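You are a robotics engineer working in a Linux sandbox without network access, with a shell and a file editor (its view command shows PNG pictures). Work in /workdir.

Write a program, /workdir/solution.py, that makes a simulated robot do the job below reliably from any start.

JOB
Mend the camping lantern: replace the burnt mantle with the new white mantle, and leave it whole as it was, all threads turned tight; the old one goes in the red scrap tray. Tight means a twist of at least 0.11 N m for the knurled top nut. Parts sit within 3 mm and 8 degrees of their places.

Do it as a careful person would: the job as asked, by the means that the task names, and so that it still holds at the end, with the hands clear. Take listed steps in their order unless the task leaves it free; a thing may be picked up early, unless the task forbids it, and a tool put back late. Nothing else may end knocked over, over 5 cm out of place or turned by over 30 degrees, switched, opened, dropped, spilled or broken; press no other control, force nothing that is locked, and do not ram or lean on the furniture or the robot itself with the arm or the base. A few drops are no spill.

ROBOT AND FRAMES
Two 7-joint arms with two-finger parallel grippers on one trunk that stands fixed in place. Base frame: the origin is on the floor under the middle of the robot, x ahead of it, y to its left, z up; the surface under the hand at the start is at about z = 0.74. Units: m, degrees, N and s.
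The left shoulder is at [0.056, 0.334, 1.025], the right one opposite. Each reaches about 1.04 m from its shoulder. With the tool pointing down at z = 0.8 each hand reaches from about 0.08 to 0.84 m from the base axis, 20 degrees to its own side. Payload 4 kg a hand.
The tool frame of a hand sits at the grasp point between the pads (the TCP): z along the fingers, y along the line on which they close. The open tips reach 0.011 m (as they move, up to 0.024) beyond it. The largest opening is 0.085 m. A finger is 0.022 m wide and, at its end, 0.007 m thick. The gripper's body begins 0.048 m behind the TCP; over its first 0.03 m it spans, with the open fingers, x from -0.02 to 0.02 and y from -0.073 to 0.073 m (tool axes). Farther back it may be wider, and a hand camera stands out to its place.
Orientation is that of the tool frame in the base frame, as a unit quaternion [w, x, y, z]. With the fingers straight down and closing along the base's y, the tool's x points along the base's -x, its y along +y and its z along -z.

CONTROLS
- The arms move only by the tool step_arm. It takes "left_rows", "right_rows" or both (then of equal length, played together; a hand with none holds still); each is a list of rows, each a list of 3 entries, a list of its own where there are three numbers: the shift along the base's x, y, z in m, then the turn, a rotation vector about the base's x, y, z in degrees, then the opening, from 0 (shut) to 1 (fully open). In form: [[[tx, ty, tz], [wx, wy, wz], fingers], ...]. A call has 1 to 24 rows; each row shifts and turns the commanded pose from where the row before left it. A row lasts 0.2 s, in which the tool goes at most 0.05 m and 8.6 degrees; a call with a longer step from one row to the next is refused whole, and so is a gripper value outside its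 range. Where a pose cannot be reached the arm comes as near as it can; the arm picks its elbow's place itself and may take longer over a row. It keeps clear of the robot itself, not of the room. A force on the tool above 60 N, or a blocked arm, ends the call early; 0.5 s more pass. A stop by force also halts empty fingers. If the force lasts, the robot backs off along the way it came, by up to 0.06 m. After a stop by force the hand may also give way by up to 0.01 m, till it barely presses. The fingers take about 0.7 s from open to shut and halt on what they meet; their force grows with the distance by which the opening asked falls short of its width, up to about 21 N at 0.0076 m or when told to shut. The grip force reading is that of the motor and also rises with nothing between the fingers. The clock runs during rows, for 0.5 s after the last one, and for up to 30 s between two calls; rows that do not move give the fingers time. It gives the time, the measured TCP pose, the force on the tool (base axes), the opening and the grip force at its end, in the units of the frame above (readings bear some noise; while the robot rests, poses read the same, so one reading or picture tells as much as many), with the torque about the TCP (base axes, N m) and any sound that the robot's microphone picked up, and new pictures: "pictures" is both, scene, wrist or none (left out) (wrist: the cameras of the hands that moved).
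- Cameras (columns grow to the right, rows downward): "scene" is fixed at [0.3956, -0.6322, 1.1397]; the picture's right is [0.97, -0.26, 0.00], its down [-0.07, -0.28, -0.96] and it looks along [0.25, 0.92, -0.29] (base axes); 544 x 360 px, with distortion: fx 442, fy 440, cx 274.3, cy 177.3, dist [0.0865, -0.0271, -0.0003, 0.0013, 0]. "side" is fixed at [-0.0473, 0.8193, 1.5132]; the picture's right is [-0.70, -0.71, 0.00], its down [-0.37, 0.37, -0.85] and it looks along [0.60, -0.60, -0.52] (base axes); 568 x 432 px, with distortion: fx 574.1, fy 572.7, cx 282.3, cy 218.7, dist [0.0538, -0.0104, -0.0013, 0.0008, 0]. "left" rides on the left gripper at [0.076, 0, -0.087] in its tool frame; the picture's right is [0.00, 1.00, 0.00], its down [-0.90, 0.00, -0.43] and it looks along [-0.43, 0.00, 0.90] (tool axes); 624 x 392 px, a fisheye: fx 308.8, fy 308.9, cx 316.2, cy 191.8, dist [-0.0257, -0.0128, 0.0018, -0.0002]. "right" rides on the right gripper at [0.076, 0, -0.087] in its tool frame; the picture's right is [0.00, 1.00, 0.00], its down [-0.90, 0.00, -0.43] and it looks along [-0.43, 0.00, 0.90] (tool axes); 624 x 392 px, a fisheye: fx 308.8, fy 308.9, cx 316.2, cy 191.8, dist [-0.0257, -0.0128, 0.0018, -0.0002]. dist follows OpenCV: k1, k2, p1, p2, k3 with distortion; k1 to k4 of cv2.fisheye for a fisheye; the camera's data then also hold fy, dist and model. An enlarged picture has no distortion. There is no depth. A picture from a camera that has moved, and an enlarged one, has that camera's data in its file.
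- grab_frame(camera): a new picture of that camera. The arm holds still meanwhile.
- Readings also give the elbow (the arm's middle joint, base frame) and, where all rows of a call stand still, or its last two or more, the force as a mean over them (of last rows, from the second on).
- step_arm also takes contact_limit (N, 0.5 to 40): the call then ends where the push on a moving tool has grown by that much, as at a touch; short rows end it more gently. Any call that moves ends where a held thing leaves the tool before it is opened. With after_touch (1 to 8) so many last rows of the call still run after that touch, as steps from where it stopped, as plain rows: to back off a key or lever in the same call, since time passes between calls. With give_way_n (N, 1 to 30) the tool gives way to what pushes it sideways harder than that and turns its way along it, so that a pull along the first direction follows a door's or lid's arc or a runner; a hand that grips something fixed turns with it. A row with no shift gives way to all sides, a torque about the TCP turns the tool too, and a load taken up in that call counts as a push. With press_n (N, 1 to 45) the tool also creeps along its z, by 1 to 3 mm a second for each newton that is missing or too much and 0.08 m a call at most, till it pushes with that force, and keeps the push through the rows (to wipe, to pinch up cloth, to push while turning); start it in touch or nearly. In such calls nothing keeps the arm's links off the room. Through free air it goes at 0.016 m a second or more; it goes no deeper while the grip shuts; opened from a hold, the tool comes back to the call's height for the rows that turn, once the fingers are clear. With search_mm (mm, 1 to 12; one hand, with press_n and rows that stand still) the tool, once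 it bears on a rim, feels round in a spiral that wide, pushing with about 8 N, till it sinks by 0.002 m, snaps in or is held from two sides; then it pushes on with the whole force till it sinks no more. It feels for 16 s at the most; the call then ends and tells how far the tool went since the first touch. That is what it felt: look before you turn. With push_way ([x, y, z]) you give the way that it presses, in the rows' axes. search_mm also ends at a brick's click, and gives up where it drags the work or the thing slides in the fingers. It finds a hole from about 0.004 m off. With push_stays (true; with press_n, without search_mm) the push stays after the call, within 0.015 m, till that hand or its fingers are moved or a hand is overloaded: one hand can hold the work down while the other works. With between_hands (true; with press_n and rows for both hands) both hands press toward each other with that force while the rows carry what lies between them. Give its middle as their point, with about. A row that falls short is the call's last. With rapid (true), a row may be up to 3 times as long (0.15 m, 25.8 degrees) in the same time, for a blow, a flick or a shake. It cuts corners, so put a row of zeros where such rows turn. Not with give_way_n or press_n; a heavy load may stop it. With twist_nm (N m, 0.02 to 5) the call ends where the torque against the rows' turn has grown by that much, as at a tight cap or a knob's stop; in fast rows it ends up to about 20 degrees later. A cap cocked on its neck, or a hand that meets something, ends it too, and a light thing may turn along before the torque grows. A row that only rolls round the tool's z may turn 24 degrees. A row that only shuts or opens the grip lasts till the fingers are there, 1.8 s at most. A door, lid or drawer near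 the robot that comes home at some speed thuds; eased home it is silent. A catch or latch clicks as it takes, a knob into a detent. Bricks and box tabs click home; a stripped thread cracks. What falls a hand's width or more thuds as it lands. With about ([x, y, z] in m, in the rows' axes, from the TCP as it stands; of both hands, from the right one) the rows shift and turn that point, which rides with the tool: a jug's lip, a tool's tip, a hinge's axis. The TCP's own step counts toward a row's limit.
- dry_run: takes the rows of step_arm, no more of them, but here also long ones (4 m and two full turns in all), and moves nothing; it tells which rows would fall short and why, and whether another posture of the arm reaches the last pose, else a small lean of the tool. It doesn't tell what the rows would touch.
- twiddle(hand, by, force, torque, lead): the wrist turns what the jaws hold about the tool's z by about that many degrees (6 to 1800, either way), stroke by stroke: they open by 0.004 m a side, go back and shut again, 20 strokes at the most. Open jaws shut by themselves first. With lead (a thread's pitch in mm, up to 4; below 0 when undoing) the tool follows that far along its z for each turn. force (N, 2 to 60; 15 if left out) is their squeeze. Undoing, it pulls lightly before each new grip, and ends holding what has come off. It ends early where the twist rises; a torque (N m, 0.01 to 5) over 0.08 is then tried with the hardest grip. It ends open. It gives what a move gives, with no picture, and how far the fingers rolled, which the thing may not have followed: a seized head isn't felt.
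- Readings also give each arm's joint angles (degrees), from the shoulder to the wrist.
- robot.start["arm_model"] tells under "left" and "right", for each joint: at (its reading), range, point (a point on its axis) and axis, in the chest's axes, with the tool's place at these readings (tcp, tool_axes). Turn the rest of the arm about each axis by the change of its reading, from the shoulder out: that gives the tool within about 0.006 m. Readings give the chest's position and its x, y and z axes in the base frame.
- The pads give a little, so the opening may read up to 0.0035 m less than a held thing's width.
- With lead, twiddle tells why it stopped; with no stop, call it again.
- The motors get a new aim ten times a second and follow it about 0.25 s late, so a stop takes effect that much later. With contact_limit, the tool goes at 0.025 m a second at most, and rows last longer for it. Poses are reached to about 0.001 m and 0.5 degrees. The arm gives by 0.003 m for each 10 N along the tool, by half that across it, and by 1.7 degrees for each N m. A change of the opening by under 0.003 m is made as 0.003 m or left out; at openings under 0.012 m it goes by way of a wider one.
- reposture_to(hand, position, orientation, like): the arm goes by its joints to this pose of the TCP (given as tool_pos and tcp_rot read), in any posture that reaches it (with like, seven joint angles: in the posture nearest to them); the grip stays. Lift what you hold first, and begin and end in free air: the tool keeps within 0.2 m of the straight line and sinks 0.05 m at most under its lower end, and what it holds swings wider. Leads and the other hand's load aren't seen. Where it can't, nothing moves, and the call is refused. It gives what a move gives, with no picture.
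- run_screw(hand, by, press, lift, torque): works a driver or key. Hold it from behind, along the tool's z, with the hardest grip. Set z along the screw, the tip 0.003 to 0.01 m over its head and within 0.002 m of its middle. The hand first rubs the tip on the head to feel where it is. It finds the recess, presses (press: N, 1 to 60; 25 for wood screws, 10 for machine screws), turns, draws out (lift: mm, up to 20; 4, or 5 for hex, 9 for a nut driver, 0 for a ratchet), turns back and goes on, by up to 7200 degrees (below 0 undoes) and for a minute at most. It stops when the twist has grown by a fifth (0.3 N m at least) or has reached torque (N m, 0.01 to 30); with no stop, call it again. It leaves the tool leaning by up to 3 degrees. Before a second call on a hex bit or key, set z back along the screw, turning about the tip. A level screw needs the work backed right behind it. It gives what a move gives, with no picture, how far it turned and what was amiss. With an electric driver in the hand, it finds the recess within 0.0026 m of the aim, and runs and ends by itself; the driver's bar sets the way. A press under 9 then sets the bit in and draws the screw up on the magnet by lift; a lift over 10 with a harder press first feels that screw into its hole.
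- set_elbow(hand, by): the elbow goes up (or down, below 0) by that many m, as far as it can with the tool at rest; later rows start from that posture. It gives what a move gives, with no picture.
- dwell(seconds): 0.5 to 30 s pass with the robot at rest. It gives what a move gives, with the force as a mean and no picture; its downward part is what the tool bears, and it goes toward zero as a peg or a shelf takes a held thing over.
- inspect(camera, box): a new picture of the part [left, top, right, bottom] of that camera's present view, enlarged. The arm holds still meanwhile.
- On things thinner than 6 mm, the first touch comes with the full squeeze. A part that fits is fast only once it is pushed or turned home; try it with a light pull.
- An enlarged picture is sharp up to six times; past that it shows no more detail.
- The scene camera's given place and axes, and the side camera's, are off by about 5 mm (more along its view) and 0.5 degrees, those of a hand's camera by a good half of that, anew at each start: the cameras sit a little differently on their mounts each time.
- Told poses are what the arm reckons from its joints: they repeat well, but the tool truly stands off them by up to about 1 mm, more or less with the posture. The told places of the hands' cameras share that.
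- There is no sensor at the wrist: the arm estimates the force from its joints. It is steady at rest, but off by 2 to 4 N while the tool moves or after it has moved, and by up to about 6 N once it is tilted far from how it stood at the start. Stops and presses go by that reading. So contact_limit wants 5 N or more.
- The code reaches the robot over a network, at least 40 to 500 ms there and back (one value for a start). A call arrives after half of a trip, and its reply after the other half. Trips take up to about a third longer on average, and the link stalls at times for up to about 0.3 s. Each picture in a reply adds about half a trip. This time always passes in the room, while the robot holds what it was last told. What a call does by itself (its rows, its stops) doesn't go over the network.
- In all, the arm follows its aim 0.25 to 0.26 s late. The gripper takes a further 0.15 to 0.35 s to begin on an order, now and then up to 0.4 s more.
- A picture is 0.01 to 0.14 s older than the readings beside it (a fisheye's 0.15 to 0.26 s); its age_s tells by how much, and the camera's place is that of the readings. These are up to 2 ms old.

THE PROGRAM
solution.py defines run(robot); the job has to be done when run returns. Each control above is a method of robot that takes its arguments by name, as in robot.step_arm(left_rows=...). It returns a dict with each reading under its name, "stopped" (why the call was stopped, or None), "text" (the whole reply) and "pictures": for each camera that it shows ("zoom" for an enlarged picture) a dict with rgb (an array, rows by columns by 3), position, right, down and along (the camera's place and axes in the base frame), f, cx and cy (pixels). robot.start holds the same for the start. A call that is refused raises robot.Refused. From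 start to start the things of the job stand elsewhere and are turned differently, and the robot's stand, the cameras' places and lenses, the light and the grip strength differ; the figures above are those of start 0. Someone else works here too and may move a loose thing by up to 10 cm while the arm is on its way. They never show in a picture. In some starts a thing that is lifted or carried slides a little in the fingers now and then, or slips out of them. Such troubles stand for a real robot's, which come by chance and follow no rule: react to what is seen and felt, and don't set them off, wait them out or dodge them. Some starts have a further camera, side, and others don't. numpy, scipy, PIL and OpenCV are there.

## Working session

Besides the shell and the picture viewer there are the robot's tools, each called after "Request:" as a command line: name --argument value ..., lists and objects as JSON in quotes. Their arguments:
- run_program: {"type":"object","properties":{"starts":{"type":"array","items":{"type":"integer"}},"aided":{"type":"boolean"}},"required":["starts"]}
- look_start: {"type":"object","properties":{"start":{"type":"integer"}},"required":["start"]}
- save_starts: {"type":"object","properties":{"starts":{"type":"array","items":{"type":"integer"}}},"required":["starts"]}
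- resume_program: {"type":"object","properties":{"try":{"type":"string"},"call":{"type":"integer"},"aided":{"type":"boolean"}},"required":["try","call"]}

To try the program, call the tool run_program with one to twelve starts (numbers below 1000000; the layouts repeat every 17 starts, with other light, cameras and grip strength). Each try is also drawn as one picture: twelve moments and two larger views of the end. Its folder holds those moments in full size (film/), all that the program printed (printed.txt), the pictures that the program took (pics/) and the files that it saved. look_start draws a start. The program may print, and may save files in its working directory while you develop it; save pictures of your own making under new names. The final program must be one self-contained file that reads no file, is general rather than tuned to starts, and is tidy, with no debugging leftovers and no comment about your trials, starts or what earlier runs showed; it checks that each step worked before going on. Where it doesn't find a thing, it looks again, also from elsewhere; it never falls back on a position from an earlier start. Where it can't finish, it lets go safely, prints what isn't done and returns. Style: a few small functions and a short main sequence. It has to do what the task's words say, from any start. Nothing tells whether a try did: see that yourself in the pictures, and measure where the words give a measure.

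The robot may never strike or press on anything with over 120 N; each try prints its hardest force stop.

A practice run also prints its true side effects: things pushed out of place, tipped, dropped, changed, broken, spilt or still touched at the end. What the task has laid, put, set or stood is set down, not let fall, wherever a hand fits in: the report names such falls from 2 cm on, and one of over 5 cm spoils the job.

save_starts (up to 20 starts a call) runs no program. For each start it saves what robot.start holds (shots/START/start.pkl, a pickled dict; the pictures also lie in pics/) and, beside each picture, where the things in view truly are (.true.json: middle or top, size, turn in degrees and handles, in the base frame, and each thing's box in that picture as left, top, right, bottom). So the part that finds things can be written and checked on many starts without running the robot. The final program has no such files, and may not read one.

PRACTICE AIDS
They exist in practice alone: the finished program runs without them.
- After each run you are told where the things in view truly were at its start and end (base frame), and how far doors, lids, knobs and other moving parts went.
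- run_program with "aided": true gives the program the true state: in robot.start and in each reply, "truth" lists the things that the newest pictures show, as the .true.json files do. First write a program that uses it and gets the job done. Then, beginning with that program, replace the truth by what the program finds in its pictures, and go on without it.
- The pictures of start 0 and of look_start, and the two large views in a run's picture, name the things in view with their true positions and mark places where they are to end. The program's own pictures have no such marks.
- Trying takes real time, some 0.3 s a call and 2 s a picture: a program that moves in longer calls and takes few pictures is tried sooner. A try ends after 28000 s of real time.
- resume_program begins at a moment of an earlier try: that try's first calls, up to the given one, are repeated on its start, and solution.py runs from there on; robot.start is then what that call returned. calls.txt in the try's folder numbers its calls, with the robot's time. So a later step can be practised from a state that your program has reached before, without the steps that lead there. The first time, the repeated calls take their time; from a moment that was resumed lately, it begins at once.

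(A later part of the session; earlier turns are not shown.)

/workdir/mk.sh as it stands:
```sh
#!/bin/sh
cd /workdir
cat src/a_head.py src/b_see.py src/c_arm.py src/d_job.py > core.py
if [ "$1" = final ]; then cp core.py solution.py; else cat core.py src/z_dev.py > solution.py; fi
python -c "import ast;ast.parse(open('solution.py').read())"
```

```bash
cd /workdir && cat src/c_arm.py src/d_job.py
```

```text
# Moving

class Arm:
    """One arm. Its places are those of the pinch point between the pads' ends."""

    def __init__(self, robot, name):
        self.robot, self.name, self.side = robot, name, 1 if name == "left" else -1
        self.holds, self.hang, self.at_tank, self.helper = None, None, False, None
        self.note(robot.start)
        self.gap = self.width
        model = robot.start["arm_model"][name]
        _, shoulder, _, elbow, _, wrist, _ = np.array(model["point"])
        self.shoulder = shoulder + robot.start["chest position"]
        self.reach = np.linalg.norm(elbow - shoulder) + np.linalg.norm(wrist - elbow) - 12 * MM
        self.hand_length = np.linalg.norm(model["tcp"] - wrist)
        self.lens = robot.start["pictures"][name]
        axes = Rot.from_matrix(np.transpose([self.lens[key] for key in ("right", "down", "along")]))
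        self.mount = np.append(self.rot.inv().apply(self.lens["position"] - self.tcp),
                               (self.rot.inv() * axes).as_rotvec())

    def note(self, reply, aim=None):
        """Take in a reply's readings; a small miss of the aim is mostly scatter, not to be chased."""
        self.tcp = np.array(reply[self.name + "_tool_pos"])
        self.rot = Rot.from_quat(reply[self.name + "_tcp_rot"], scalar_first=True)
        self.pos = self.tcp + self.rot.apply(PINCH)
        self.width = reply[self.name + "_grip_width"]
        self.last_joint = np.radians(reply[self.name + "_joint angles"][6])
        arrived = aim is not None and not reply["stopped"] and np.linalg.norm(self.tcp - aim) < 1.5 * MM
        self.aim = 0.7 * aim + 0.3 * self.tcp if arrived else self.tcp

    def play(self, rows, **options):
        """Run rows; returns why they were stopped, or None."""
        for batch in (rows[start:start + 24] for start in range(0, len(rows), 24)):
            reply = self.robot.step_arm(**{self.name + "_rows": batch}, pictures="none", **options)
            self.note(reply, self.aim + np.sum([row[0] for row in batch], axis=0))
            if self.holds and ("left the tool" in (reply["stopped"] or "") or self.width < self.holds.width / 2):
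                part, self.holds = self.holds, None
                part.foot = at_height(self.pos, TABLE)
                raise Mishap(f"the {part.name} slipped out of the fingers", part)
            if reply["stopped"]:
                return reply["stopped"]
        return None

    def still(self, count):
        return [[[0, 0, 0], [0, 0, 0], min(1, self.gap / FULL_GAP)]] * count

    def least_yaw(self, pos):
        """The hand has to turn by so many degrees at pos to keep its last joint off the stop."""
        return max(0, 25 + self.side * np.degrees(bearing(pos - self.shoulder)))

    def upright(self, pos, yaw=0):
        """The hand pointing down at pos, turned by yaw beyond the least."""
        return pointing_down(self.side * (self.least_yaw(pos) + yaw))

    def angles(self, rot, near=ROLL_MIDDLE):
        """A turn of the hand as its lean about x and y, and its yaw within half a turn of near."""
        turn = rot * pointing_down().inv()
        yaw = self.side * near + wrap(2 * np.arctan2(*turn.as_quat()[2:]) - self.side * near)
        return np.append((turn * Rot.from_rotvec(-yaw * UP)).as_rotvec()[:2], yaw)

    def rows_to(self, pos, rot, step):
        """Rows to a pose, rolling the way round that the last joint has room for; no rot, no turn."""
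        leaning = self.rot.apply(UP)[2] > -0.87
        start = self.angles(self.rot, ROLL_MIDDLE if leaning else np.radians(160) - self.last_joint)
        end, rot = (start, self.rot) if rot is None else (self.angles(rot), rot)
        shift = pos - rot.apply(PINCH) - self.aim
        turning = np.linalg.norm((end - start)[:2]) + abs(end - start)[2]
        count = int(max(np.linalg.norm(shift) / step, turning / np.radians(8))) + 1
        turns = [Rot.from_rotvec([x, y, 0]) * Rot.from_rotvec(yaw * UP)
                 for x, y, yaw in np.linspace(start, end, count + 1)]
        return [[list(shift / count), list((after * before.inv()).as_rotvec(degrees=True)), self.still(1)[0][2]]
                for before, after in pairwise(turns)]

    def move(self, pos, rot=None, step=0.035):
        for near in (2 * MM, 3 * MM, 8 * MM):
            stopped = self.play(self.rows_to(pos, rot, step) + self.still(1))
            if stopped:
                break
            if np.linalg.norm(self.pos - pos) < near:
                return
        raise Mishap(f"the {self.name} hand did not get there: {stopped or 'out of reach'}")

    def feel(self, pos, rot, step=2 * MM):
        """Move slowly to a place; tells whether the hand met something on the way."""
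        return bool(self.play(self.rows_to(pos, rot, step), contact_limit=TOUCH_FORCE))

    def travel(self, pos, rot):
        """Go up over the lantern, across, and down."""
        height = travel_height(self.holds)
        step = 0.02 if self.holds else 0.035
        if apart(self.pos, pos) > 0.02 or (rot * self.rot.inv()).magnitude() > 0.1:
            if self.pos[2] < height - 3 * MM:
                self.move(at_height(self.pos, height), step=0.02)
            if pos[2] < height - 3 * MM:
                self.move(at_height(pos, height), rot, step)
        self.move(pos, rot, step)

    def set_gap(self, gap):
        self.gap = gap
        self.play(self.still(3))

    def rest(self):
        """Stand back at the robot's side, with the elbow up and every joint far from its stops."""
        pos, rot = np.array([0.44, 0.5 * self.side, LOOKOUT + 0.06]), pointing_down(self.side * 90)
        if self.pos[2] < travel_height(None):
            self.play(self.rows_to(at_height(self.pos, travel_height(None)), None, 0.02))
        self.play(self.rows_to(pos, rot, 0.04))
        with suppress(self.robot.Refused):
            self.note(self.robot.reposture_to(hand=self.name, position=list(pos - rot.apply(PINCH)),
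                                              orientation=list(rot.as_quat(scalar_first=True)),
                                              like=[-23, 15, 0, 75, 0, 90, 113]))

    def overreach(self, pos, rot):
        wrist = pos - rot.apply(PINCH + self.hand_length * UP)
        return np.linalg.norm(wrist - self.shoulder) - self.reach

    def nearest(self, pos, rot):
        """The place at that height nearest to pos that the hand reaches."""
        while self.overreach(pos, rot) > 0:
            pos = pos + 5 * MM * unit(at_height(self.shoulder - pos, 0))
        return pos

    def look(self, point, radius, hidden=()):
        """An enlarged view of the ball round a point, blind to the hidden things."""
        axes = self.rot * Rot.from_rotvec(self.mount[3:])
        ray = axes.inv().apply(point - self.tcp - self.rot.apply(self.mount[:3]))
        off_axis = np.arctan2(np.hypot(*ray[:2]), ray[2])
        middle = self.lens["f"] * off_axis * unit(ray[:2]) + [self.lens["cx"], self.lens["cy"]]
        half = min(self.lens["f"] * radius / np.linalg.norm(ray), 140)
        middle = np.clip(middle, half, np.array(self.lens["rgb"].shape[1::-1]) - half)
        box = [int(edge) for edge in (*(middle - half), *(middle + half))]
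        picture = self.robot.inspect(camera=self.name, box=box)["pictures"]["zoom"]
        return View(picture, self.tcp, self.rot, self.width, self.mount, hidden)


def travel_height(part):
    """How high the hand has to be to pass over the lantern, empty or with a part."""
    return ROD_TOP + max(26 * MM, part.grip + MOST_SLIDE if part else 0)


def pinch_on(part, foot, rot):
    """Where to pinch a part that stands at foot; a low one higher by the dip of a leaning pad's corner."""
    dip = 11 * MM * abs(rot.as_matrix()[2, 0]) if part.height < 30 * MM else 0
    return foot + (part.grip + dip) * UP


def clearance(part, foot, rot):
    """How far the hand that takes a part keeps from the other things."""
    reach = part.width / 2 / MM
    balls = np.array([[80, 0, -102, 24], [62, 28, -152, 24], [62, -28, -152, 24], [-50, 0, -100, 26], [0, 0, -105, 45],
                      [0, 32 + reach, -55, 22], [0, -32 - reach, -55, 22], [0, 14 + reach, 10, 12],
                      [0, -14 - reach, 10, 12]]) * MM
    middles = pinch_on(part, foot, rot) + rot.apply(balls[:, :3] - PINCH)
    posts = [(thing.foot, thing.radius, thing.foot[2] + thing.height)
             for thing in (*PARTS, BASE, TRAY) if thing is not part]
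    posts.append((BASE.foot, 3 * MM, ROD_TOP))
    return min((np.maximum(apart(middles, place) - radius, middles[:, 2] - top) - balls[:, 3]).min()
               for place, radius, top in posts if apart(place, foot) > 15 * MM)


def choose_turn(arm, part, *goals, yaws=range(0, 211, 15)):
    """The least leaning and turned hand that takes the part and its goals without touching anything."""
    def cost(turn):
        yaw, lean = turn
        rot = pointing_down(arm.side * yaw, lean)
        feet = (part.foot, *goals)
        beyond = max(arm.overreach(at_height(foot, travel_height(part) + 6 * MM), rot) for foot in feet)
        squeeze = 15 * MM - min(clearance(part, foot, rot) for foot in feet)
        strain = max(arm.least_yaw(foot) for foot in feet) - yaw
        return abs(lean) + yaw / 8 + 4000 * max(beyond, 0) + 2000 * max(squeeze, 0) + 10 * max(strain, 0)

    turns = [(yaw, lean) for yaw in yaws for lean in (range(0, 36, 5) if yaw <= 90 else range(0, -26, -5))]
    yaw, lean = min(turns, key=cost)
    return pointing_down(arm.side * yaw, lean)


def free_spot(arm, leaving=None, lane=0):
    """A place on the robot's side of the lantern with room round it, and for lane m toward the arm's side."""
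    spots = np.array([[x, y, TABLE] for x, y in product(np.arange(0.4, BASE.foot[0] - 0.03, 0.02),
                                                        np.arange(-0.4, 0.41, 0.02))])
    room = [(BASE, 0.15), (TRAY, 0.17), (WHITE, 0.18)] + [(other, 0.12) for other in PARTS]
    lack = sum(np.maximum(need - apart(spots + [0, arm.side * aside, 0], thing.foot), 0)
               for thing, need in room if thing is not leaving for aside in {0, lane / 2, lane})
    lack += np.maximum(apart(spots, arm.shoulder) - 0.64, 0)
    return spots[(apart(spots, BASE.foot) + 20 * lack).argmin()]


# Finding

def search(arm, thing, around):
    """Look for a thing at the height of around, from one high place after another."""
    others = [other for other in (*PARTS, BASE) if other.foot is not None and other.name != thing.name]
    hidden = others if around[2] == TABLE and thing is not TRAY else ()
    arm.set_gap(FULL_GAP)
    for dx, dy in ((0, 0), (0, 0.13), (0, -0.13), (-0.1, 0), (0.08, 0.26), (0.08, -0.26), (0.1, 0)):
        lookout = arm.nearest(at_height(around + [dx - 0.1, dy, 0], LOOKOUT), pointing_down())
        for ahead, aside in product((0.1, 0.24, -0.06), (0, -0.18, 0.18)):
            if np.linalg.norm(arm.pos - lookout) > 5 * MM:
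                arm.travel(lookout, arm.upright(lookout))
            tile = at_height(lookout + [ahead, aside, 0], around[2])
            guess = thing.spot(arm.look(tile, 0.15, hidden), tile, 0.11)
            if guess is None:
                continue
            # A picture of the thing on the leaflet does not keep its place when seen from elsewhere.
            step_aside = np.array([0.02, np.copysign(0.07, guess[1] - lookout[1]), 0])
            nearer = arm.nearest(at_height(guess + [-0.08, 0, 0] + step_aside, LOOKOUT), pointing_down())
            arm.travel(nearer, arm.upright(nearer))
            foot = thing.spot(arm.look(guess + thing.height / 2 * UP, thing.radius + 0.035, hidden), guess, 14 * MM)
            if foot is not None and apart(foot, guess) < 9 * MM:
                return foot
    raise Failure(f"the {thing.name} is nowhere to be seen")


def sight(arm, thing, span=20 * MM, **options):
    """Measure anew where a thing stands that is in view."""
    view = arm.look(thing.foot + thing.height / 2 * UP, thing.radius + span + 12 * MM)
    foot = thing.spot(view, thing.foot, span, **options)
    if foot is None:
        raise Mishap(f"the {thing.name} is not where it was", thing)
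    thing.foot = foot


def place_lantern(foot):
    for part in filter(in_lantern, PARTS):
        part.foot = at_height(foot, part.foot[2])
    BASE.foot = at_height(foot, TABLE)


def find_lantern(arm):
    """Look at the tank from above its place; if it is gone, search for the lantern's uppermost wide part."""
    arm.set_gap(FULL_GAP)
    rot = arm.upright(BASE.foot)
    arm.travel(arm.nearest(at_height(BASE.foot, travel_height(None) + 0.01), rot), rot)
    foot = BASE.spot(arm.look(BASE.foot + 0.05 * UP, 0.09), BASE.foot, 20 * MM, least=0.6)
    if foot is None:
        top = next(filter(in_lantern, (HOOD, SHIELD, GLOBE)), RING)
        foot = search(arm, top, at_height(BASE.foot, top.seat))
    place_lantern(foot)


def find_again(arm, thing):
    """Find the lantern, then the thing, in it or on the table."""
    find_lantern(arm)
    if thing in PARTS:
        seat = at_height(BASE.foot, thing.seat)
        if thing.spot(arm.look(seat, thing.radius + 0.03), seat, 7 * MM) is not None:
            thing.foot = seat
            return
        stand_up(arm, thing)
    elif thing is TRAY:
        TRAY.foot = search(arm, TRAY, TRAY.foot)


def circle_lantern(arm, yaws, height):
    """Views of the lantern with the hand turned above it."""
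    views = []
    for yaw in yaws:
        rot = arm.upright(BASE.foot, yaw)
        arm.travel(arm.nearest(at_height(BASE.foot, height), rot), rot)
        views.append(arm.look(BASE.foot + 0.095 * UP, 0.075))
    return views


def survey(arm):
    """Find the things of the job."""
    arm.rest()
    arm.helper.rest()
    BASE.foot = at_height(search(arm, LANTERN, np.array([0.6, 0.05, HOOD.seat])), TABLE)
    for part in (BURNT, GLOBE, SHIELD, HOOD, NUT):
        part.foot = at_height(BASE.foot, NUT_DOWN if part is NUT else part.seat)
    WHITE.foot, TRAY.foot = search(arm, WHITE, BASE.foot), search(arm, TRAY, BASE.foot)


def stretch(arm):
    """How far the arm would have to reach out as the working one."""
    return max(apart(arm.shoulder, thing.foot) + extra for thing, extra in ((BASE, 0.14), (WHITE, 0), (TRAY, 0)))


def learn_camera(arm):
    """Work out how the hand's camera really sits on its mount."""
    arm.helper.rest()
    place_lantern(search(arm, LANTERN, HOOD.foot))
    views = circle_lantern(arm, (0, 120, 240), ROD_TOP + 0.115)
    views += circle_lantern(arm, (240, 180, 120, 60, 0), travel_height(None))
    arm.mount, foot = calibrate(views, HOOD.foot, arm.mount)
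    place_lantern(foot)


# Handling

def take(arm, part, *goals):
    """Pinch a part so that the hand can bring it to the goals; returns the hand's turn."""
    rot = choose_turn(arm, part, *goals)
    arm.set_gap(part.width + 22 * MM)
    for _ in range(3):
        expected = part.foot
        above = travel_height(None) if in_lantern(part) else expected[2] + part.height + 25 * MM
        arm.travel(at_height(expected, above), rot)
        sight(arm, part)
        if apart(part.foot, expected) < 3 * MM:
            break
    if in_lantern(part):
        sight(arm, BASE, 5 * MM)
    pinch = pinch_on(part, part.foot, rot)
    arm.move(at_height(pinch, above), rot)
    if arm.feel(pinch, rot, step=5 * MM):
        raise Mishap(f"the hand met something on its way to the {part.name}", part)
    sight(arm, part, 4 * MM, least=0.25)
    if apart(arm.pos, part.foot) > 0.7 * MM:
        arm.move(pinch_on(part, part.foot, rot), rot)
    arm.set_gap(0)
    note_hold(arm, part)
    return rot


def note_hold(arm, part):
    """Check that the fingers hold the part, and measure how it sits in them."""
    if abs(arm.width - part.width) > 3.5 * MM:
        raise Mishap(f"the fingers did not get the {part.name}", part)
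    arm.holds = part
    part.foot = fit(arm.look(part.foot + part.height / 2 * UP, part.radius + 15 * MM), part, part.foot)
    arm.hang = arm.rot.inv().apply(part.foot - arm.pos)


def held_foot(arm):
    return arm.pos + arm.rot.apply(arm.hang)


def lower(arm, foot, rot):
    """Lower the held part onto a place till it rests."""
    pos = foot - rot.apply(arm.hang)
    arm.travel(pos + 28 * MM * UP, rot)
    arm.feel(pos - 8 * MM * UP, rot)


def let_go(arm, z):
    """Open the fingers, rise, and see that the part stands at height z."""
    part, arm.holds = arm.holds, None
    part.foot = at_height(held_foot(arm), z)
    arm.set_gap(part.width + 22 * MM)
    above = travel_height(None) if in_lantern(part) else z + part.height + 25 * MM
    arm.move(at_height(arm.pos, above), step=0.015)
    sight(arm, part, 10 * MM)


def set_down(arm, foot, rot):
    lower(arm, foot, rot)
    if held_foot(arm)[2] > foot[2] + MOST_SLIDE:
        arm.holds.foot = foot
        raise Mishap(f"something is in the way under the {arm.holds.name}", TRAY)
    let_go(arm, foot[2])


def lay_aside(arm, part):
    if in_lantern(part) or in_tray(part):
        goal = free_spot(arm, part)
        set_down(arm, goal, take(arm, part, goal))


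def scrap(arm, part):
    """Stand a part in the tray, unless it is there."""
    TRAY.foot = search(arm, TRAY, TRAY.foot)
    if not in_tray(part):
        goal = at_height(TRAY.foot, TRAY.floor)
        set_down(arm, goal, take(arm, part, goal))
        TRAY.foot = search(arm, TRAY, TRAY.foot)
    if not in_tray(part):
        raise Mishap(f"the {part.name} is not in the tray")


def check_hold(arm):
    """See that the held part has not slid in the fingers."""
    part, expected = arm.holds, held_foot(arm)
    foot = part.spot(arm.look(expected + part.height / 2 * UP, part.radius + 15 * MM), expected, 4 * MM, least=0.25)
    if foot is None or apart(foot, expected) > 0.8 * MM:
        raise Mishap(f"the {part.name} slid in the fingers")
    arm.hang = arm.rot.inv().apply(foot - arm.pos)


def aim_at_rod(arm, part):
    """Where the held part's foot has to pass the rod's tip, and where it has to end."""
    view = arm.look(BASE.foot + BASE.height / 2 * UP, BASE.radius + 20 * MM)
    foot = BASE.spot(view, BASE.foot, 8 * MM, least=0.35)
    if foot is None:
        raise Mishap("the lantern is not where it was", BASE)
    place_lantern(foot)
    if part is SHIELD:  # its collar enters the globe, which has play in its ring
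        foot = 0.35 * foot + 0.65 * fit(view, GLOBE, scan(view, GLOBE, GLOBE.foot, 2 * MM)[0])
    return at_height(BASE.foot, ROD_TOP + 4 * MM), at_height(foot, part.seat)


def mount(arm, part):
    """Lower a part over the rod onto its seat."""
    if in_lantern(part):
        return
    rot = take(arm, part, BASE.foot)
    for attempt in range(7):
        arm.travel(at_height(BASE.foot, travel_height(part)), rot)
        check_hold(arm)
        aside = (attempt > 1) * 0.8 * MM * heading(attempt * 0.8 * np.pi)
        above, seated = (foot + aside - rot.apply(arm.hang) for foot in aim_at_rod(arm, part))
        arm.move(above, rot)
        met = part.seat < ROD_TOP - 20 * MM and arm.feel(seated + 12 * MM * UP, rot, step=3 * MM)
        if not met:
            arm.feel(seated - 5 * MM * UP, rot)
        if held_foot(arm)[2] < part.seat + 2 * MM:
            let_go(arm, part.seat)
            if apart(part.foot, BASE.foot) > 3 * MM:
                raise Mishap(f"the {part.name} does not sit in its place", part)
            return
        arm.move(at_height(arm.pos, travel_height(part)), rot, step=0.01)
    raise Mishap(f"the {part.name} does not go down onto its seat")


# Toppled parts

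def pinch_stray(arm, stray, rot):
    """Reach in along the fingers and pinch a toppled part; returns where its middle then is in the hand."""
    ahead, middle = rot.apply(UP), stray.foot + stray.grip * UP
    tips = middle + 8 * MM * ahead
    tips[2] = max(tips[2], TABLE + 2.5 * MM + 11 * MM * np.hypot(*ahead[:2]))
    pos = tips - (tip_reach(stray.width) - PINCH[2]) * ahead
    arm.set_gap(stray.width + 18 * MM)
    arm.travel(pos - 0.06 * ahead, rot)
    if not arm.feel(pos, rot, step=4 * MM):
        arm.set_gap(0)
    if not 13 * MM < arm.width < stray.width + 3 * MM or arm.gap:
        raise Mishap(f"the fingers did not get the {stray.name}", stray.part)
    arm.holds = stray.part
    return rot.inv().apply(middle - arm.pos)


def release_stray(arm, stray, foot, rot, axis):
    """Set the part down and find it again; axis is where its top is known to point."""
    lower(arm, foot, rot)
    arm.holds, stray.part.foot = None, foot
    arm.set_gap(stray.width + 18 * MM)
    arm.move(arm.pos - rot.apply(0.07 * UP), step=0.015)
    stray.part.foot = stray.foot = search(arm, stray, foot)
    if not stray.axis[2] and abs(axis[2]) < 0.5:
        stray.axis = at_height(axis, 0)


def shift_stray(arm, stray):
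    """Lay a toppled part where there is room for a leaning hand, its top toward the arm's side."""
    spot = free_spot(arm, stray.part, lane=0.18)
    if stray.axis[2]:
        rot, turn = choose_turn(arm, stray, spot), Rot.identity()
    else:
        rot = choose_turn(arm, stray, yaws=arm.side * np.degrees(bearing(stray.axis)) % 90 + [0, 90, 180])
        turn = Rot.from_rotvec((arm.side * np.pi / 2 - bearing(stray.axis)) * UP)
    arm.hang = pinch_stray(arm, stray, rot) - rot.inv().apply(stray.grip * UP)
    release_stray(arm, stray, spot, turn * rot, turn.apply(stray.axis))


def roll_stray(arm, stray):
    """Pinch the part with a leaning hand and roll the hand over: that tips the part by twice the lean."""
    lean = 45 if len(stray.part.profile) else 54  # a flat part sinks onto its foot from there
    rot, rolled = (pointing_down(-90 * arm.side, lean, roll) for roll in (0, 180))
    arm.hang = pinch_stray(arm, stray, rot) - rolled.inv().apply(max(stray.radius, stray.height / 2) * UP)
    arm.move(arm.pos + 0.06 * UP, step=0.015)
    arm.move(arm.pos, rolled)
    release_stray(arm, stray, stray.foot, rolled, (rolled * rot.inv()).apply(stray.axis))


def stand_up(arm, part):
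    """Search the table for a part, and put it on its foot if it has toppled."""
    stray = Stray(part)
    part.foot = stray.foot = search(arm, stray, at_height(part.foot, TABLE))
    if part is BURNT and in_tray(part):
        return
    for step in (shift_stray, roll_stray) * 4:
        if stray.axis[2] < 1:
            step(arm, stray)
    if stray.axis[2] < 1:
        raise Mishap(f"the {part.name} does not stand up", part)


# The top nut

def hold_tank(arm):
    """Press the helper's fingertips on the tank, clear of the valve knob and the filler cap."""
    helper = arm.helper
    arm.set_gap(FULL_GAP)
    views = circle_lantern(arm, (0, 120, 240), travel_height(None) + 8 * MM)
    knob = knob_bearing(views, BASE.foot)
    ways = helper.side * np.radians(np.arange(70, 181, 5))
    room = np.minimum(abs(wrap(ways - knob)), abs(wrap(ways - knob - np.pi / 2)))
    way = ways[(np.minimum(room, 0.9) - 0.08 * abs(abs(ways) - 2.2)).argmax()]
    arm.move(at_height(arm.pos, travel_height(None) + 8 * MM), pointing_down(arm.side * 120))
    rot = pointing_down(np.degrees(way) + 180, 50, helper.side * (90 if abs(way) < 2 else -90))
    pos = BASE.foot + 41.5 * MM * heading(way) + 45 * MM * UP
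    helper.gap = 0
    helper.move(pos + 7 * MM * UP - rot.apply(0.1 * UP), rot)
    helper.at_tank = True
    helper.move(pos + 7 * MM * UP - rot.apply(0.02 * UP), rot, step=0.02)
    if helper.feel(pos + 7 * MM * UP, rot, step=5 * MM) or not helper.feel(pos - 15 * MM * UP, rot):
        raise Mishap("the helping hand did not come to rest on the tank", BASE)
    helper.play(helper.still(5), press_n=15, push_way=[0, 0, -1], push_stays=True)


def leave_tank(helper):
    if helper.at_tank:
        helper.move(helper.pos + 8 * MM * UP, step=4 * MM)
        helper.move(helper.pos - helper.rot.apply(0.1 * UP), step=0.02)
        helper.at_tank = False
        helper.rest()


def measure_nut(arm):
    """The nut's place and height, where two lines of sight to it cross."""
    normal, product_sum = np.zeros((3, 3)), np.zeros(3)
    top = 13 * MM * UP
    for yaw in (170, 90):
        arm.move(at_height(NUT.foot, travel_height(None)), pointing_down(arm.side * yaw))
        view = arm.look(NUT.foot + top, 25 * MM)
        foot = NUT.spot(view, NUT.foot, 7 * MM, least=0.35)
        if foot is None:
            raise Mishap("the top nut is not on the rod", NUT)
        ray = unit(foot + top - view.eye)
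        across = np.eye(3) - np.outer(ray, ray)
        normal, product_sum = normal + across, product_sum + across @ view.eye
    NUT.foot = np.linalg.solve(normal, product_sum) - top


def turn_nut(arm, by, **limits):
    """Turn the nut by that many degrees; returns why that ended early, or nothing."""
    rot = pointing_down(arm.side * 90)
    arm.move(pinch_on(NUT, at_height(NUT.foot, np.clip(NUT.foot[2], NUT_DOWN, ROD_TOP)), rot), rot)
    reply = arm.robot.twiddle(hand=arm.name, by=by, lead=np.sign(by), force=30, **limits)
    arm.note(reply)
    arm.gap = arm.width
    return reply["stopped"] or ""


def unscrew(arm, nut):
    """Take the nut off the rod and stand it on the table."""
    if not in_lantern(nut):
        return lay_aside(arm, nut)
    hold_tank(arm)
    for _ in range(8):
        arm.set_gap(nut.width + 15 * MM)
        measure_nut(arm)
        if "come off" in turn_nut(arm, -900):
            break
    else:
        raise Mishap(f"the {nut.name} does not come off")
    arm.gap, arm.holds = 0, nut
    arm.hang = arm.rot.inv().apply(-nut.grip * UP)
    arm.move(arm.pos + 10 * MM * UP, step=5 * MM)
    leave_tank(arm.helper)
    spot = free_spot(arm, nut)
    return set_down(arm, spot, arm.upright(spot))


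def screw_down(arm, nut):
    """Stand the nut on the rod and turn it till it is tight and all the way down."""
    mount(arm, nut)
    hold_tank(arm)
    ended = ""
    for _ in range(8):
        arm.set_gap(nut.width + 15 * MM)
        measure_nut(arm)
        if "torque asked" in ended and nut.foot[2] < NUT_DOWN + 2 * MM:
            leave_tank(arm.helper)
            return
        ended = turn_nut(arm, 900, torque=TIGHT)
    raise Failure(f"the {nut.name} is not shown to be tight")


# The job

STEPS = [(unscrew, NUT), (lay_aside, HOOD), (lay_aside, SHIELD), (lay_aside, GLOBE), (scrap, BURNT),
         (mount, WHITE), (mount, GLOBE), (mount, SHIELD), (mount, HOOD), (screw_down, NUT)]


def stand_back(arm):
    """Both hands become free and leave the work; what is held is set down."""
    leave_tank(arm.helper)
    if arm.holds:
        lower(arm, free_spot(arm), arm.rot)
        let_go(arm, TABLE)
    arm.set_gap(max(arm.gap, arm.width + 15 * MM))
    arm.rest()
    arm.helper.rest()


def persist(step, arm, *part):
    """Do a step; after a mishap stand back, find what is missing and do it again."""
    missing = None
    for attempt in range(TRIES):
        try:
            if attempt:
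                stand_back(arm)
            if missing:
                find_again(arm, missing)
                missing = None
            return step(arm, *part)
        except Mishap as mishap:
            print(f"Trying again: {mishap}.")
            missing = mishap.missing or missing
    raise Failure("too many tries went wrong")


def run(robot):
    arm, other = Arm(robot, "left"), Arm(robot, "right")
    arm.helper, other.helper = other, arm
    to_do = list(STEPS)
    try:
        persist(survey, arm)
        arm = min(arm, other, key=stretch)
        persist(learn_camera, arm)
        while to_do:
            persist(to_do[0][0], arm, to_do[0][1])
            to_do.pop(0)
        print("The lantern is mended.")
    except (Failure, robot.Refused) as failure:
        print(f"Stopped: {failure}. Not done:",
              ", ".join(f"{step.__name__.replace('_', ' ')} the {part.name}" for step, part in to_do))
    with suppress(Failure):
        persist(stand_back, arm)
```

```bash
cd /workdir && ./mk.sh final && cp solution.py keep_final_v1.py && wc -l solution.py && grep -n "truth\|open(\|pickle\|aided" solution.py
```

```text
995 solution.py
```

Request:
run_program --starts '[114,115,116,117,118,119,120,121,122,123,124,125]' --aided false

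```text
start 114: the program ran to its end; ended at 1082 s after 374 calls; force stops 0; side effects: none; picture: runs/022_start114/film.png
truly, at the start (base frame, m): lantern base middle [0.661, 0.112, 0.818], turned -61.0 degrees; white mantle middle [0.642, -0.013, 0.758], turned 109.0 degrees; lantern globe middle [0.661, 0.112, 0.828], turned -61.0 degrees; heat shield middle [0.661, 0.112, 0.86], turned -61.0 degrees; lantern hood middle [0.661, 0.112, 0.876], turned -61.0 degrees; knurled top nut middle [0.661, 0.112, 0.897], turned -61.0 degrees; burnt mantle middle [0.661, 0.112, 0.824], turned -61.0 degrees; red scrap tray top [0.707, -0.103, 0.744], turned -9.0 degrees; red scrap tray middle [0.707, -0.103, 0.752], turned -9.0 degrees
truly, at the end (base frame, m): lantern base middle [0.662, 0.112, 0.818], turned -61.0 degrees; white mantle middle [0.662, 0.111, 0.824], turned 109.0 degrees; lantern globe middle [0.662, 0.11, 0.828], turned -60.0 degrees; heat shield middle [0.662, 0.111, 0.86], turned -61.0 degrees; lantern hood middle [0.662, 0.112, 0.876], turned -52.0 degrees; knurled top nut middle [0.662, 0.112, 0.897], turned 149.0 degrees; burnt mantle middle [0.709, -0.102, 0.762], turned -51.0 degrees; red scrap tray top [0.707, -0.103, 0.744], turned -9.0 degrees
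Trying again: the globe slid in the fingers.
The lantern is mended.

start 115: the program ran to its end; ended at 1411 s after 568 calls; force stops 0; side effects: none; picture: runs/022_start115/film.png
truly, at the start (base frame, m): lantern base middle [0.736, 0.213, 0.818], turned -88.0 degrees; white mantle middle [0.656, 0.317, 0.758], turned -113.0 degrees; lantern globe middle [0.736, 0.213, 0.828], turned -88.0 degrees; heat shield middle [0.736, 0.213, 0.86], turned -88.0 degrees; lantern hood middle [0.736, 0.213, 0.876], turned -88.0 degrees; knurled top nut middle [0.736, 0.213, 0.897], turned -88.0 degrees; burnt mantle middle [0.736, 0.213, 0.824], turned -88.0 degrees; red scrap tray top [0.69, -0.07, 0.744], turned -90.0 degrees
truly, at the end (base frame, m): lantern base middle [0.737, 0.213, 0.818], turned -88.0 degrees; white mantle middle [0.738, 0.213, 0.824], turned 8.0 degrees; lantern globe middle [0.737, 0.212, 0.828], turned 62.0 degrees; heat shield middle [0.738, 0.213, 0.86], turned -90.0 degrees; lantern hood middle [0.737, 0.213, 0.876], turned -90.0 degrees; knurled top nut middle [0.737, 0.213, 0.897], turned 139.0 degrees; burnt mantle middle [0.691, -0.069, 0.762], turned -90.0 degrees; red scrap tray top [0.69, -0.07, 0.744], turned -90.0 degrees
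Trying again: the white mantle slipped out of the fingers.
Trying again: the white mantle slipped out of the fingers.
Trying again: the globe slipped out of the fingers.
Trying again: the top nut slipped out of the fingers.
The lantern is mended.

start 116: the program ran to its end; ended at 905 s after 348 calls; force stops 0; side effects: none; picture: runs/022_start116/film.png
truly, at the start (base frame, m): lantern base middle [0.589, 0.063, 0.818], turned -26.0 degrees; white mantle middle [0.465, -0.074, 0.758], turned -100.0 degrees; lantern globe middle [0.589, 0.063, 0.828], turned -26.0 degrees; heat shield middle [0.589, 0.063, 0.86], turned -26.0 degrees; lantern hood middle [0.589, 0.063, 0.876], turned -26.0 degrees; knurled top nut middle [0.589, 0.063, 0.897], turned -26.0 degrees; burnt mantle middle [0.589, 0.063, 0.824], turned -26.0 degrees; red scrap tray top [0.69, -0.12, 0.744], turned -90.0 degrees; red scrap tray middle [0.69, -0.12, 0.752], turned -90.0 degrees
truly, at the end (base frame, m): lantern base middle [0.589, 0.063, 0.818], turned -26.0 degrees; white mantle middle [0.59, 0.063, 0.824], turned -101.0 degrees; lantern globe middle [0.59, 0.063, 0.828], turned -25.0 degrees; heat shield middle [0.59, 0.063, 0.86], turned -25.0 degrees; lantern hood middle [0.59, 0.063, 0.876], turned -25.0 degrees; knurled top nut middle [0.589, 0.063, 0.897], turned 17.0 degrees; burnt mantle middle [0.691, -0.121, 0.762], turned -22.0 degrees; red scrap tray top [0.69, -0.12, 0.744], turned -90.0 degrees
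The lantern is mended.

start 117: the program ran to its end; ended at 975 s after 346 calls; force stops 0; side effects: none; picture: runs/022_start117/film.png
truly, at the start (base frame, m): lantern base middle [0.582, 0.06, 0.818], turned -21.0 degrees; white mantle middle [0.751, 0.039, 0.758], turned -27.0 degrees; lantern globe middle [0.582, 0.06, 0.828], turned -21.0 degrees; heat shield middle [0.582, 0.06, 0.86], turned -21.0 degrees; lantern hood middle [0.582, 0.06, 0.876], turned -21.0 degrees; knurled top nut middle [0.582, 0.06, 0.897], turned -21.0 degrees; burnt mantle middle [0.582, 0.06, 0.824], turned -21.0 degrees; red scrap tray top [0.639, -0.151, 0.744], turned 117.0 degrees; red scrap tray middle [0.639, -0.151, 0.752], turned 117.0 degrees
truly, at the end (base frame, m): lantern base middle [0.583, 0.06, 0.818], turned -22.0 degrees; white mantle middle [0.583, 0.059, 0.824], turned -28.0 degrees; lantern globe middle [0.583, 0.06, 0.828], turned -21.0 degrees; heat shield middle [0.583, 0.059, 0.86], turned -23.0 degrees; lantern hood middle [0.583, 0.06, 0.876], turned -22.0 degrees; knurled top nut middle [0.583, 0.06, 0.897], turned 82.0 degrees; burnt mantle middle [0.642, -0.15, 0.762], turned -22.0 degrees; red scrap tray top [0.639, -0.151, 0.744], turned 117.0 degrees
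The lantern is mended.

start 118: the program ran to its end; ended at 896 s after 390 calls; force stops 0; side effects: none; picture: runs/022_start118/film.png
truly, at the start (base frame, m): lantern base middle [0.62, 0.26, 0.818], turned -104.0 degrees; white mantle middle [0.606, 0.113, 0.758], turned -28.0 degrees; lantern globe middle [0.62, 0.26, 0.828], turned -104.0 degrees; heat shield middle [0.62, 0.26, 0.86], turned -104.0 degrees; lantern hood middle [0.62, 0.26, 0.876], turned -104.0 degrees; knurled top nut middle [0.62, 0.26, 0.897], turned -104.0 degrees; burnt mantle middle [0.62, 0.26, 0.824], turned -104.0 degrees; red scrap tray top [0.661, -0.089, 0.744], turned -166.0 degrees
truly, at the end (base frame, m): lantern base middle [0.621, 0.26, 0.818], turned -105.0 degrees; white mantle middle [0.621, 0.26, 0.824], turned -36.0 degrees; lantern globe middle [0.621, 0.26, 0.828], turned -105.0 degrees; heat shield middle [0.621, 0.26, 0.86], turned -114.0 degrees; lantern hood middle [0.621, 0.26, 0.876], turned -104.0 degrees; knurled top nut middle [0.621, 0.26, 0.897], turned 65.0 degrees; burnt mantle middle [0.662, -0.09, 0.762], turned -105.0 degrees; red scrap tray top [0.661, -0.089, 0.744], turned -166.0 degrees
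The lantern is mended.

start 119: the program ran to its end; ended at 1022 s after 405 calls; force stops 0; side effects: none; picture: runs/022_start119/film.png
truly, at the start (base frame, m): lantern base middle [0.604, 0.16, 0.818], turned -125.0 degrees; white mantle middle [0.527, -0.077, 0.758], turned 105.0 degrees; lantern globe middle [0.604, 0.16, 0.828], turned -125.0 degrees; heat shield middle [0.604, 0.16, 0.86], turned -125.0 degrees; lantern hood middle [0.604, 0.16, 0.876], turned -125.0 degrees; knurled top nut middle [0.604, 0.16, 0.897], turned -125.0 degrees; burnt mantle middle [0.604, 0.16, 0.824], turned -125.0 degrees; red scrap tray top [0.69, -0.07, 0.744], turned -90.0 degrees
truly, at the end (base frame, m): lantern base middle [0.605, 0.16, 0.818], turned -124.0 degrees; white mantle middle [0.605, 0.16, 0.824], turned 106.0 degrees; lantern globe middle [0.606, 0.16, 0.828], turned -124.0 degrees; heat shield middle [0.606, 0.16, 0.86], turned -142.0 degrees; lantern hood middle [0.605, 0.159, 0.876], turned -128.0 degrees; knurled top nut middle [0.605, 0.16, 0.897], turned -64.0 degrees; burnt mantle middle [0.69, -0.07, 0.762], turned -126.0 degrees; red scrap tray top [0.69, -0.07, 0.744], turned -90.0 degrees
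Trying again: the heat shield slipped out of the fingers.
Trying again: the heat shield slid in the fingers.
Trying again: the top nut slipped out of the fingers.
The lantern is mended.

start 120: the program ran to its end; ended at 873 s after 361 calls; force stops 0; side effects: none; picture: runs/022_start120/film.png
truly, at the start (base frame, m): lantern base middle [0.673, 0.126, 0.818], turned -72.0 degrees; white mantle middle [0.46, 0.133, 0.758], turned 68.0 degrees; lantern globe middle [0.673, 0.126, 0.828], turned -72.0 degrees; heat shield middle [0.673, 0.126, 0.86], turned -72.0 degrees; lantern hood middle [0.673, 0.126, 0.876], turned -72.0 degrees; knurled top nut middle [0.673, 0.126, 0.897], turned -72.0 degrees; burnt mantle middle [0.673, 0.126, 0.824], turned -72.0 degrees; red scrap tray top [0.664, -0.098, 0.744], turned -80.0 degrees; red scrap tray middle [0.664, -0.098, 0.752], turned -80.0 degrees
truly, at the end (base frame, m): lantern base middle [0.673, 0.126, 0.818], turned -72.0 degrees; white mantle middle [0.673, 0.127, 0.824], turned 68.0 degrees; lantern globe middle [0.674, 0.127, 0.828], turned -73.0 degrees; heat shield middle [0.673, 0.127, 0.86], turned -81.0 degrees; lantern hood middle [0.673, 0.127, 0.876], turned -69.0 degrees; knurled top nut middle [0.673, 0.126, 0.897], turned -23.0 degrees; burnt mantle middle [0.667, -0.1, 0.762], turned -72.0 degrees; red scrap tray top [0.664, -0.098, 0.744], turned -80.0 degrees
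Trying again: the heat shield slipped out of the fingers.
The lantern is mended.

start 121: the program ran to its end; ended at 859 s after 335 calls; force stops 0; side effects: none; picture: runs/022_start121/film.png
truly, at the start (base frame, m): lantern base middle [0.615, 0.065, 0.818], turned -103.0 degrees; white mantle middle [0.729, 0.08, 0.758], turned 66.0 degrees; lantern globe middle [0.615, 0.065, 0.828], turned -103.0 degrees; heat shield middle [0.615, 0.065, 0.86], turned -103.0 degrees; lantern hood middle [0.615, 0.065, 0.876], turned -103.0 degrees; knurled top nut middle [0.615, 0.065, 0.897], turned -103.0 degrees; burnt mantle middle [0.615, 0.065, 0.824], turned -103.0 degrees; red scrap tray top [0.775, -0.061, 0.744], turned -106.0 degrees
truly, at the end (base frame, m): lantern base middle [0.615, 0.065, 0.818], turned -103.0 degrees; white mantle middle [0.615, 0.065, 0.824], turned 65.0 degrees; lantern globe middle [0.614, 0.065, 0.828], turned -103.0 degrees; heat shield middle [0.615, 0.065, 0.86], turned -97.0 degrees; lantern hood middle [0.616, 0.065, 0.876], turned -113.0 degrees; knurled top nut middle [0.615, 0.065, 0.897], turned 99.0 degrees; burnt mantle middle [0.778, -0.061, 0.762], turned -114.0 degrees; red scrap tray top [0.775, -0.061, 0.744], turned -106.0 degrees
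The lantern is mended.

start 122: the program ran to its end; ended at 859 s after 375 calls; force stops 0; side effects: none; picture: runs/022_start122/film.png
truly, at the start (base frame, m): lantern base middle [0.599, 0.162, 0.818], turned -161.0 degrees; white mantle middle [0.71, 0.03, 0.758], turned -35.0 degrees; lantern globe middle [0.599, 0.162, 0.828], turned -161.0 degrees; heat shield middle [0.599, 0.162, 0.86], turned -161.0 degrees; lantern hood middle [0.599, 0.162, 0.876], turned -161.0 degrees; knurled top nut middle [0.599, 0.162, 0.897], turned -161.0 degrees; burnt mantle middle [0.599, 0.162, 0.824], turned -161.0 degrees; red scrap tray top [0.69, -0.12, 0.744], turned -90.0 degrees; red scrap tray middle [0.69, -0.12, 0.752], turned -90.0 degrees
truly, at the end (base frame, m): lantern base middle [0.599, 0.162, 0.818], turned -161.0 degrees; white mantle middle [0.6, 0.162, 0.824], turned -35.0 degrees; lantern globe middle [0.599, 0.163, 0.828], turned -161.0 degrees; heat shield middle [0.6, 0.161, 0.86], turned -160.0 degrees; lantern hood middle [0.6, 0.161, 0.876], turned -142.0 degrees; knurled top nut middle [0.599, 0.162, 0.897], turned 22.0 degrees; burnt mantle middle [0.691, -0.119, 0.762], turned -161.0 degrees; red scrap tray top [0.69, -0.12, 0.744], turned -90.0 degrees
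The lantern is mended.

start 123: the program ran to its end; ended at 949 s after 337 calls; force stops 0; side effects: none; picture: runs/022_start123/film.png
truly, at the start (base frame, m): lantern base middle [0.567, 0.043, 0.818], turned -24.0 degrees; white mantle middle [0.705, -0.045, 0.758], turned -26.0 degrees; lantern globe middle [0.567, 0.043, 0.828], turned -24.0 degrees; heat shield middle [0.567, 0.043, 0.86], turned -24.0 degrees; lantern hood middle [0.567, 0.043, 0.876], turned -24.0 degrees; knurled top nut middle [0.567, 0.043, 0.897], turned -24.0 degrees; burnt mantle middle [0.567, 0.043, 0.824], turned -24.0 degrees; red scrap tray top [0.739, 0.076, 0.744], turned 72.0 degrees
truly, at the end (base frame, m): lantern base middle [0.568, 0.043, 0.818], turned -25.0 degrees; white mantle middle [0.568, 0.043, 0.824], turned -25.0 degrees; lantern globe middle [0.569, 0.042, 0.828], turned -24.0 degrees; heat shield middle [0.568, 0.043, 0.86], turned -23.0 degrees; lantern hood middle [0.568, 0.042, 0.876], turned -23.0 degrees; knurled top nut middle [0.568, 0.043, 0.897], turned 73.0 degrees; burnt mantle middle [0.74, 0.05, 0.755], turned -2.0 degrees; red scrap tray top [0.739, 0.076, 0.744], turned 72.0 degrees
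Trying again: the burnt mantle slipped out of the fingers.
The lantern is mended.

start 124: the program ran to its end; ended at 956 s after 342 calls; force stops 0; side effects: none; picture: runs/022_start124/film.png
truly, at the start (base frame, m): lantern base middle [0.567, 0.235, 0.818], turned -174.0 degrees; white mantle middle [0.694, 0.196, 0.758], turned -49.0 degrees; lantern globe middle [0.567, 0.235, 0.828], turned -174.0 degrees; heat shield middle [0.567, 0.235, 0.86], turned -174.0 degrees; lantern hood middle [0.567, 0.235, 0.876], turned -174.0 degrees; knurled top nut middle [0.567, 0.235, 0.897], turned -174.0 degrees; burnt mantle middle [0.567, 0.235, 0.824], turned -174.0 degrees; red scrap tray top [0.65, -0.02, 0.744], turned -8.0 degrees
truly, at the end (base frame, m): lantern base middle [0.567, 0.235, 0.818], turned -174.0 degrees; white mantle middle [0.568, 0.235, 0.824], turned -53.0 degrees; lantern globe middle [0.569, 0.234, 0.828], turned -175.0 degrees; heat shield middle [0.568, 0.235, 0.86], turned -175.0 degrees; lantern hood middle [0.568, 0.235, 0.876], turned -173.0 degrees; knurled top nut middle [0.567, 0.235, 0.897], turned 168.0 degrees; burnt mantle middle [0.653, -0.019, 0.762], turned -175.0 degrees; red scrap tray top [0.65, -0.02, 0.744], turned -8.0 degrees
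Trying again: the top nut slipped out of the fingers.
The lantern is mended.

start 125: the program ran to its end; ended at 947 s after 353 calls; force stops 0; side effects: none; picture: runs/022_start125/film.png
truly, at the start (base frame, m): lantern base middle [0.565, 0.18, 0.818], turned -163.0 degrees; white mantle middle [0.602, 0.078, 0.758], turned 37.0 degrees; lantern globe middle [0.565, 0.18, 0.828], turned -163.0 degrees; heat shield middle [0.565, 0.18, 0.86], turned -163.0 degrees; lantern hood middle [0.565, 0.18, 0.876], turned -163.0 degrees; knurled top nut middle [0.565, 0.18, 0.897], turned -163.0 degrees; burnt mantle middle [0.565, 0.18, 0.824], turned -163.0 degrees; red scrap tray top [0.646, -0.035, 0.744], turned -30.0 degrees; red scrap tray middle [0.646, -0.035, 0.752], turned -30.0 degrees; lantern leaflet middle [0.865, 0.297, 0.873], turned -89.0 degrees
truly, at the end (base frame, m): lantern base middle [0.565, 0.181, 0.818], turned -163.0 degrees; white mantle middle [0.566, 0.181, 0.824], turned 36.0 degrees; lantern globe middle [0.565, 0.181, 0.828], turned -162.0 degrees; heat shield middle [0.565, 0.181, 0.86], turned -162.0 degrees; lantern hood middle [0.565, 0.18, 0.876], turned -173.0 degrees; knurled top nut middle [0.565, 0.181, 0.897], turned -1.0 degrees; burnt mantle middle [0.648, -0.033, 0.762], turned -163.0 degrees; red scrap tray top [0.646, -0.035, 0.744], turned -30.0 degrees
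The lantern is mended.
```

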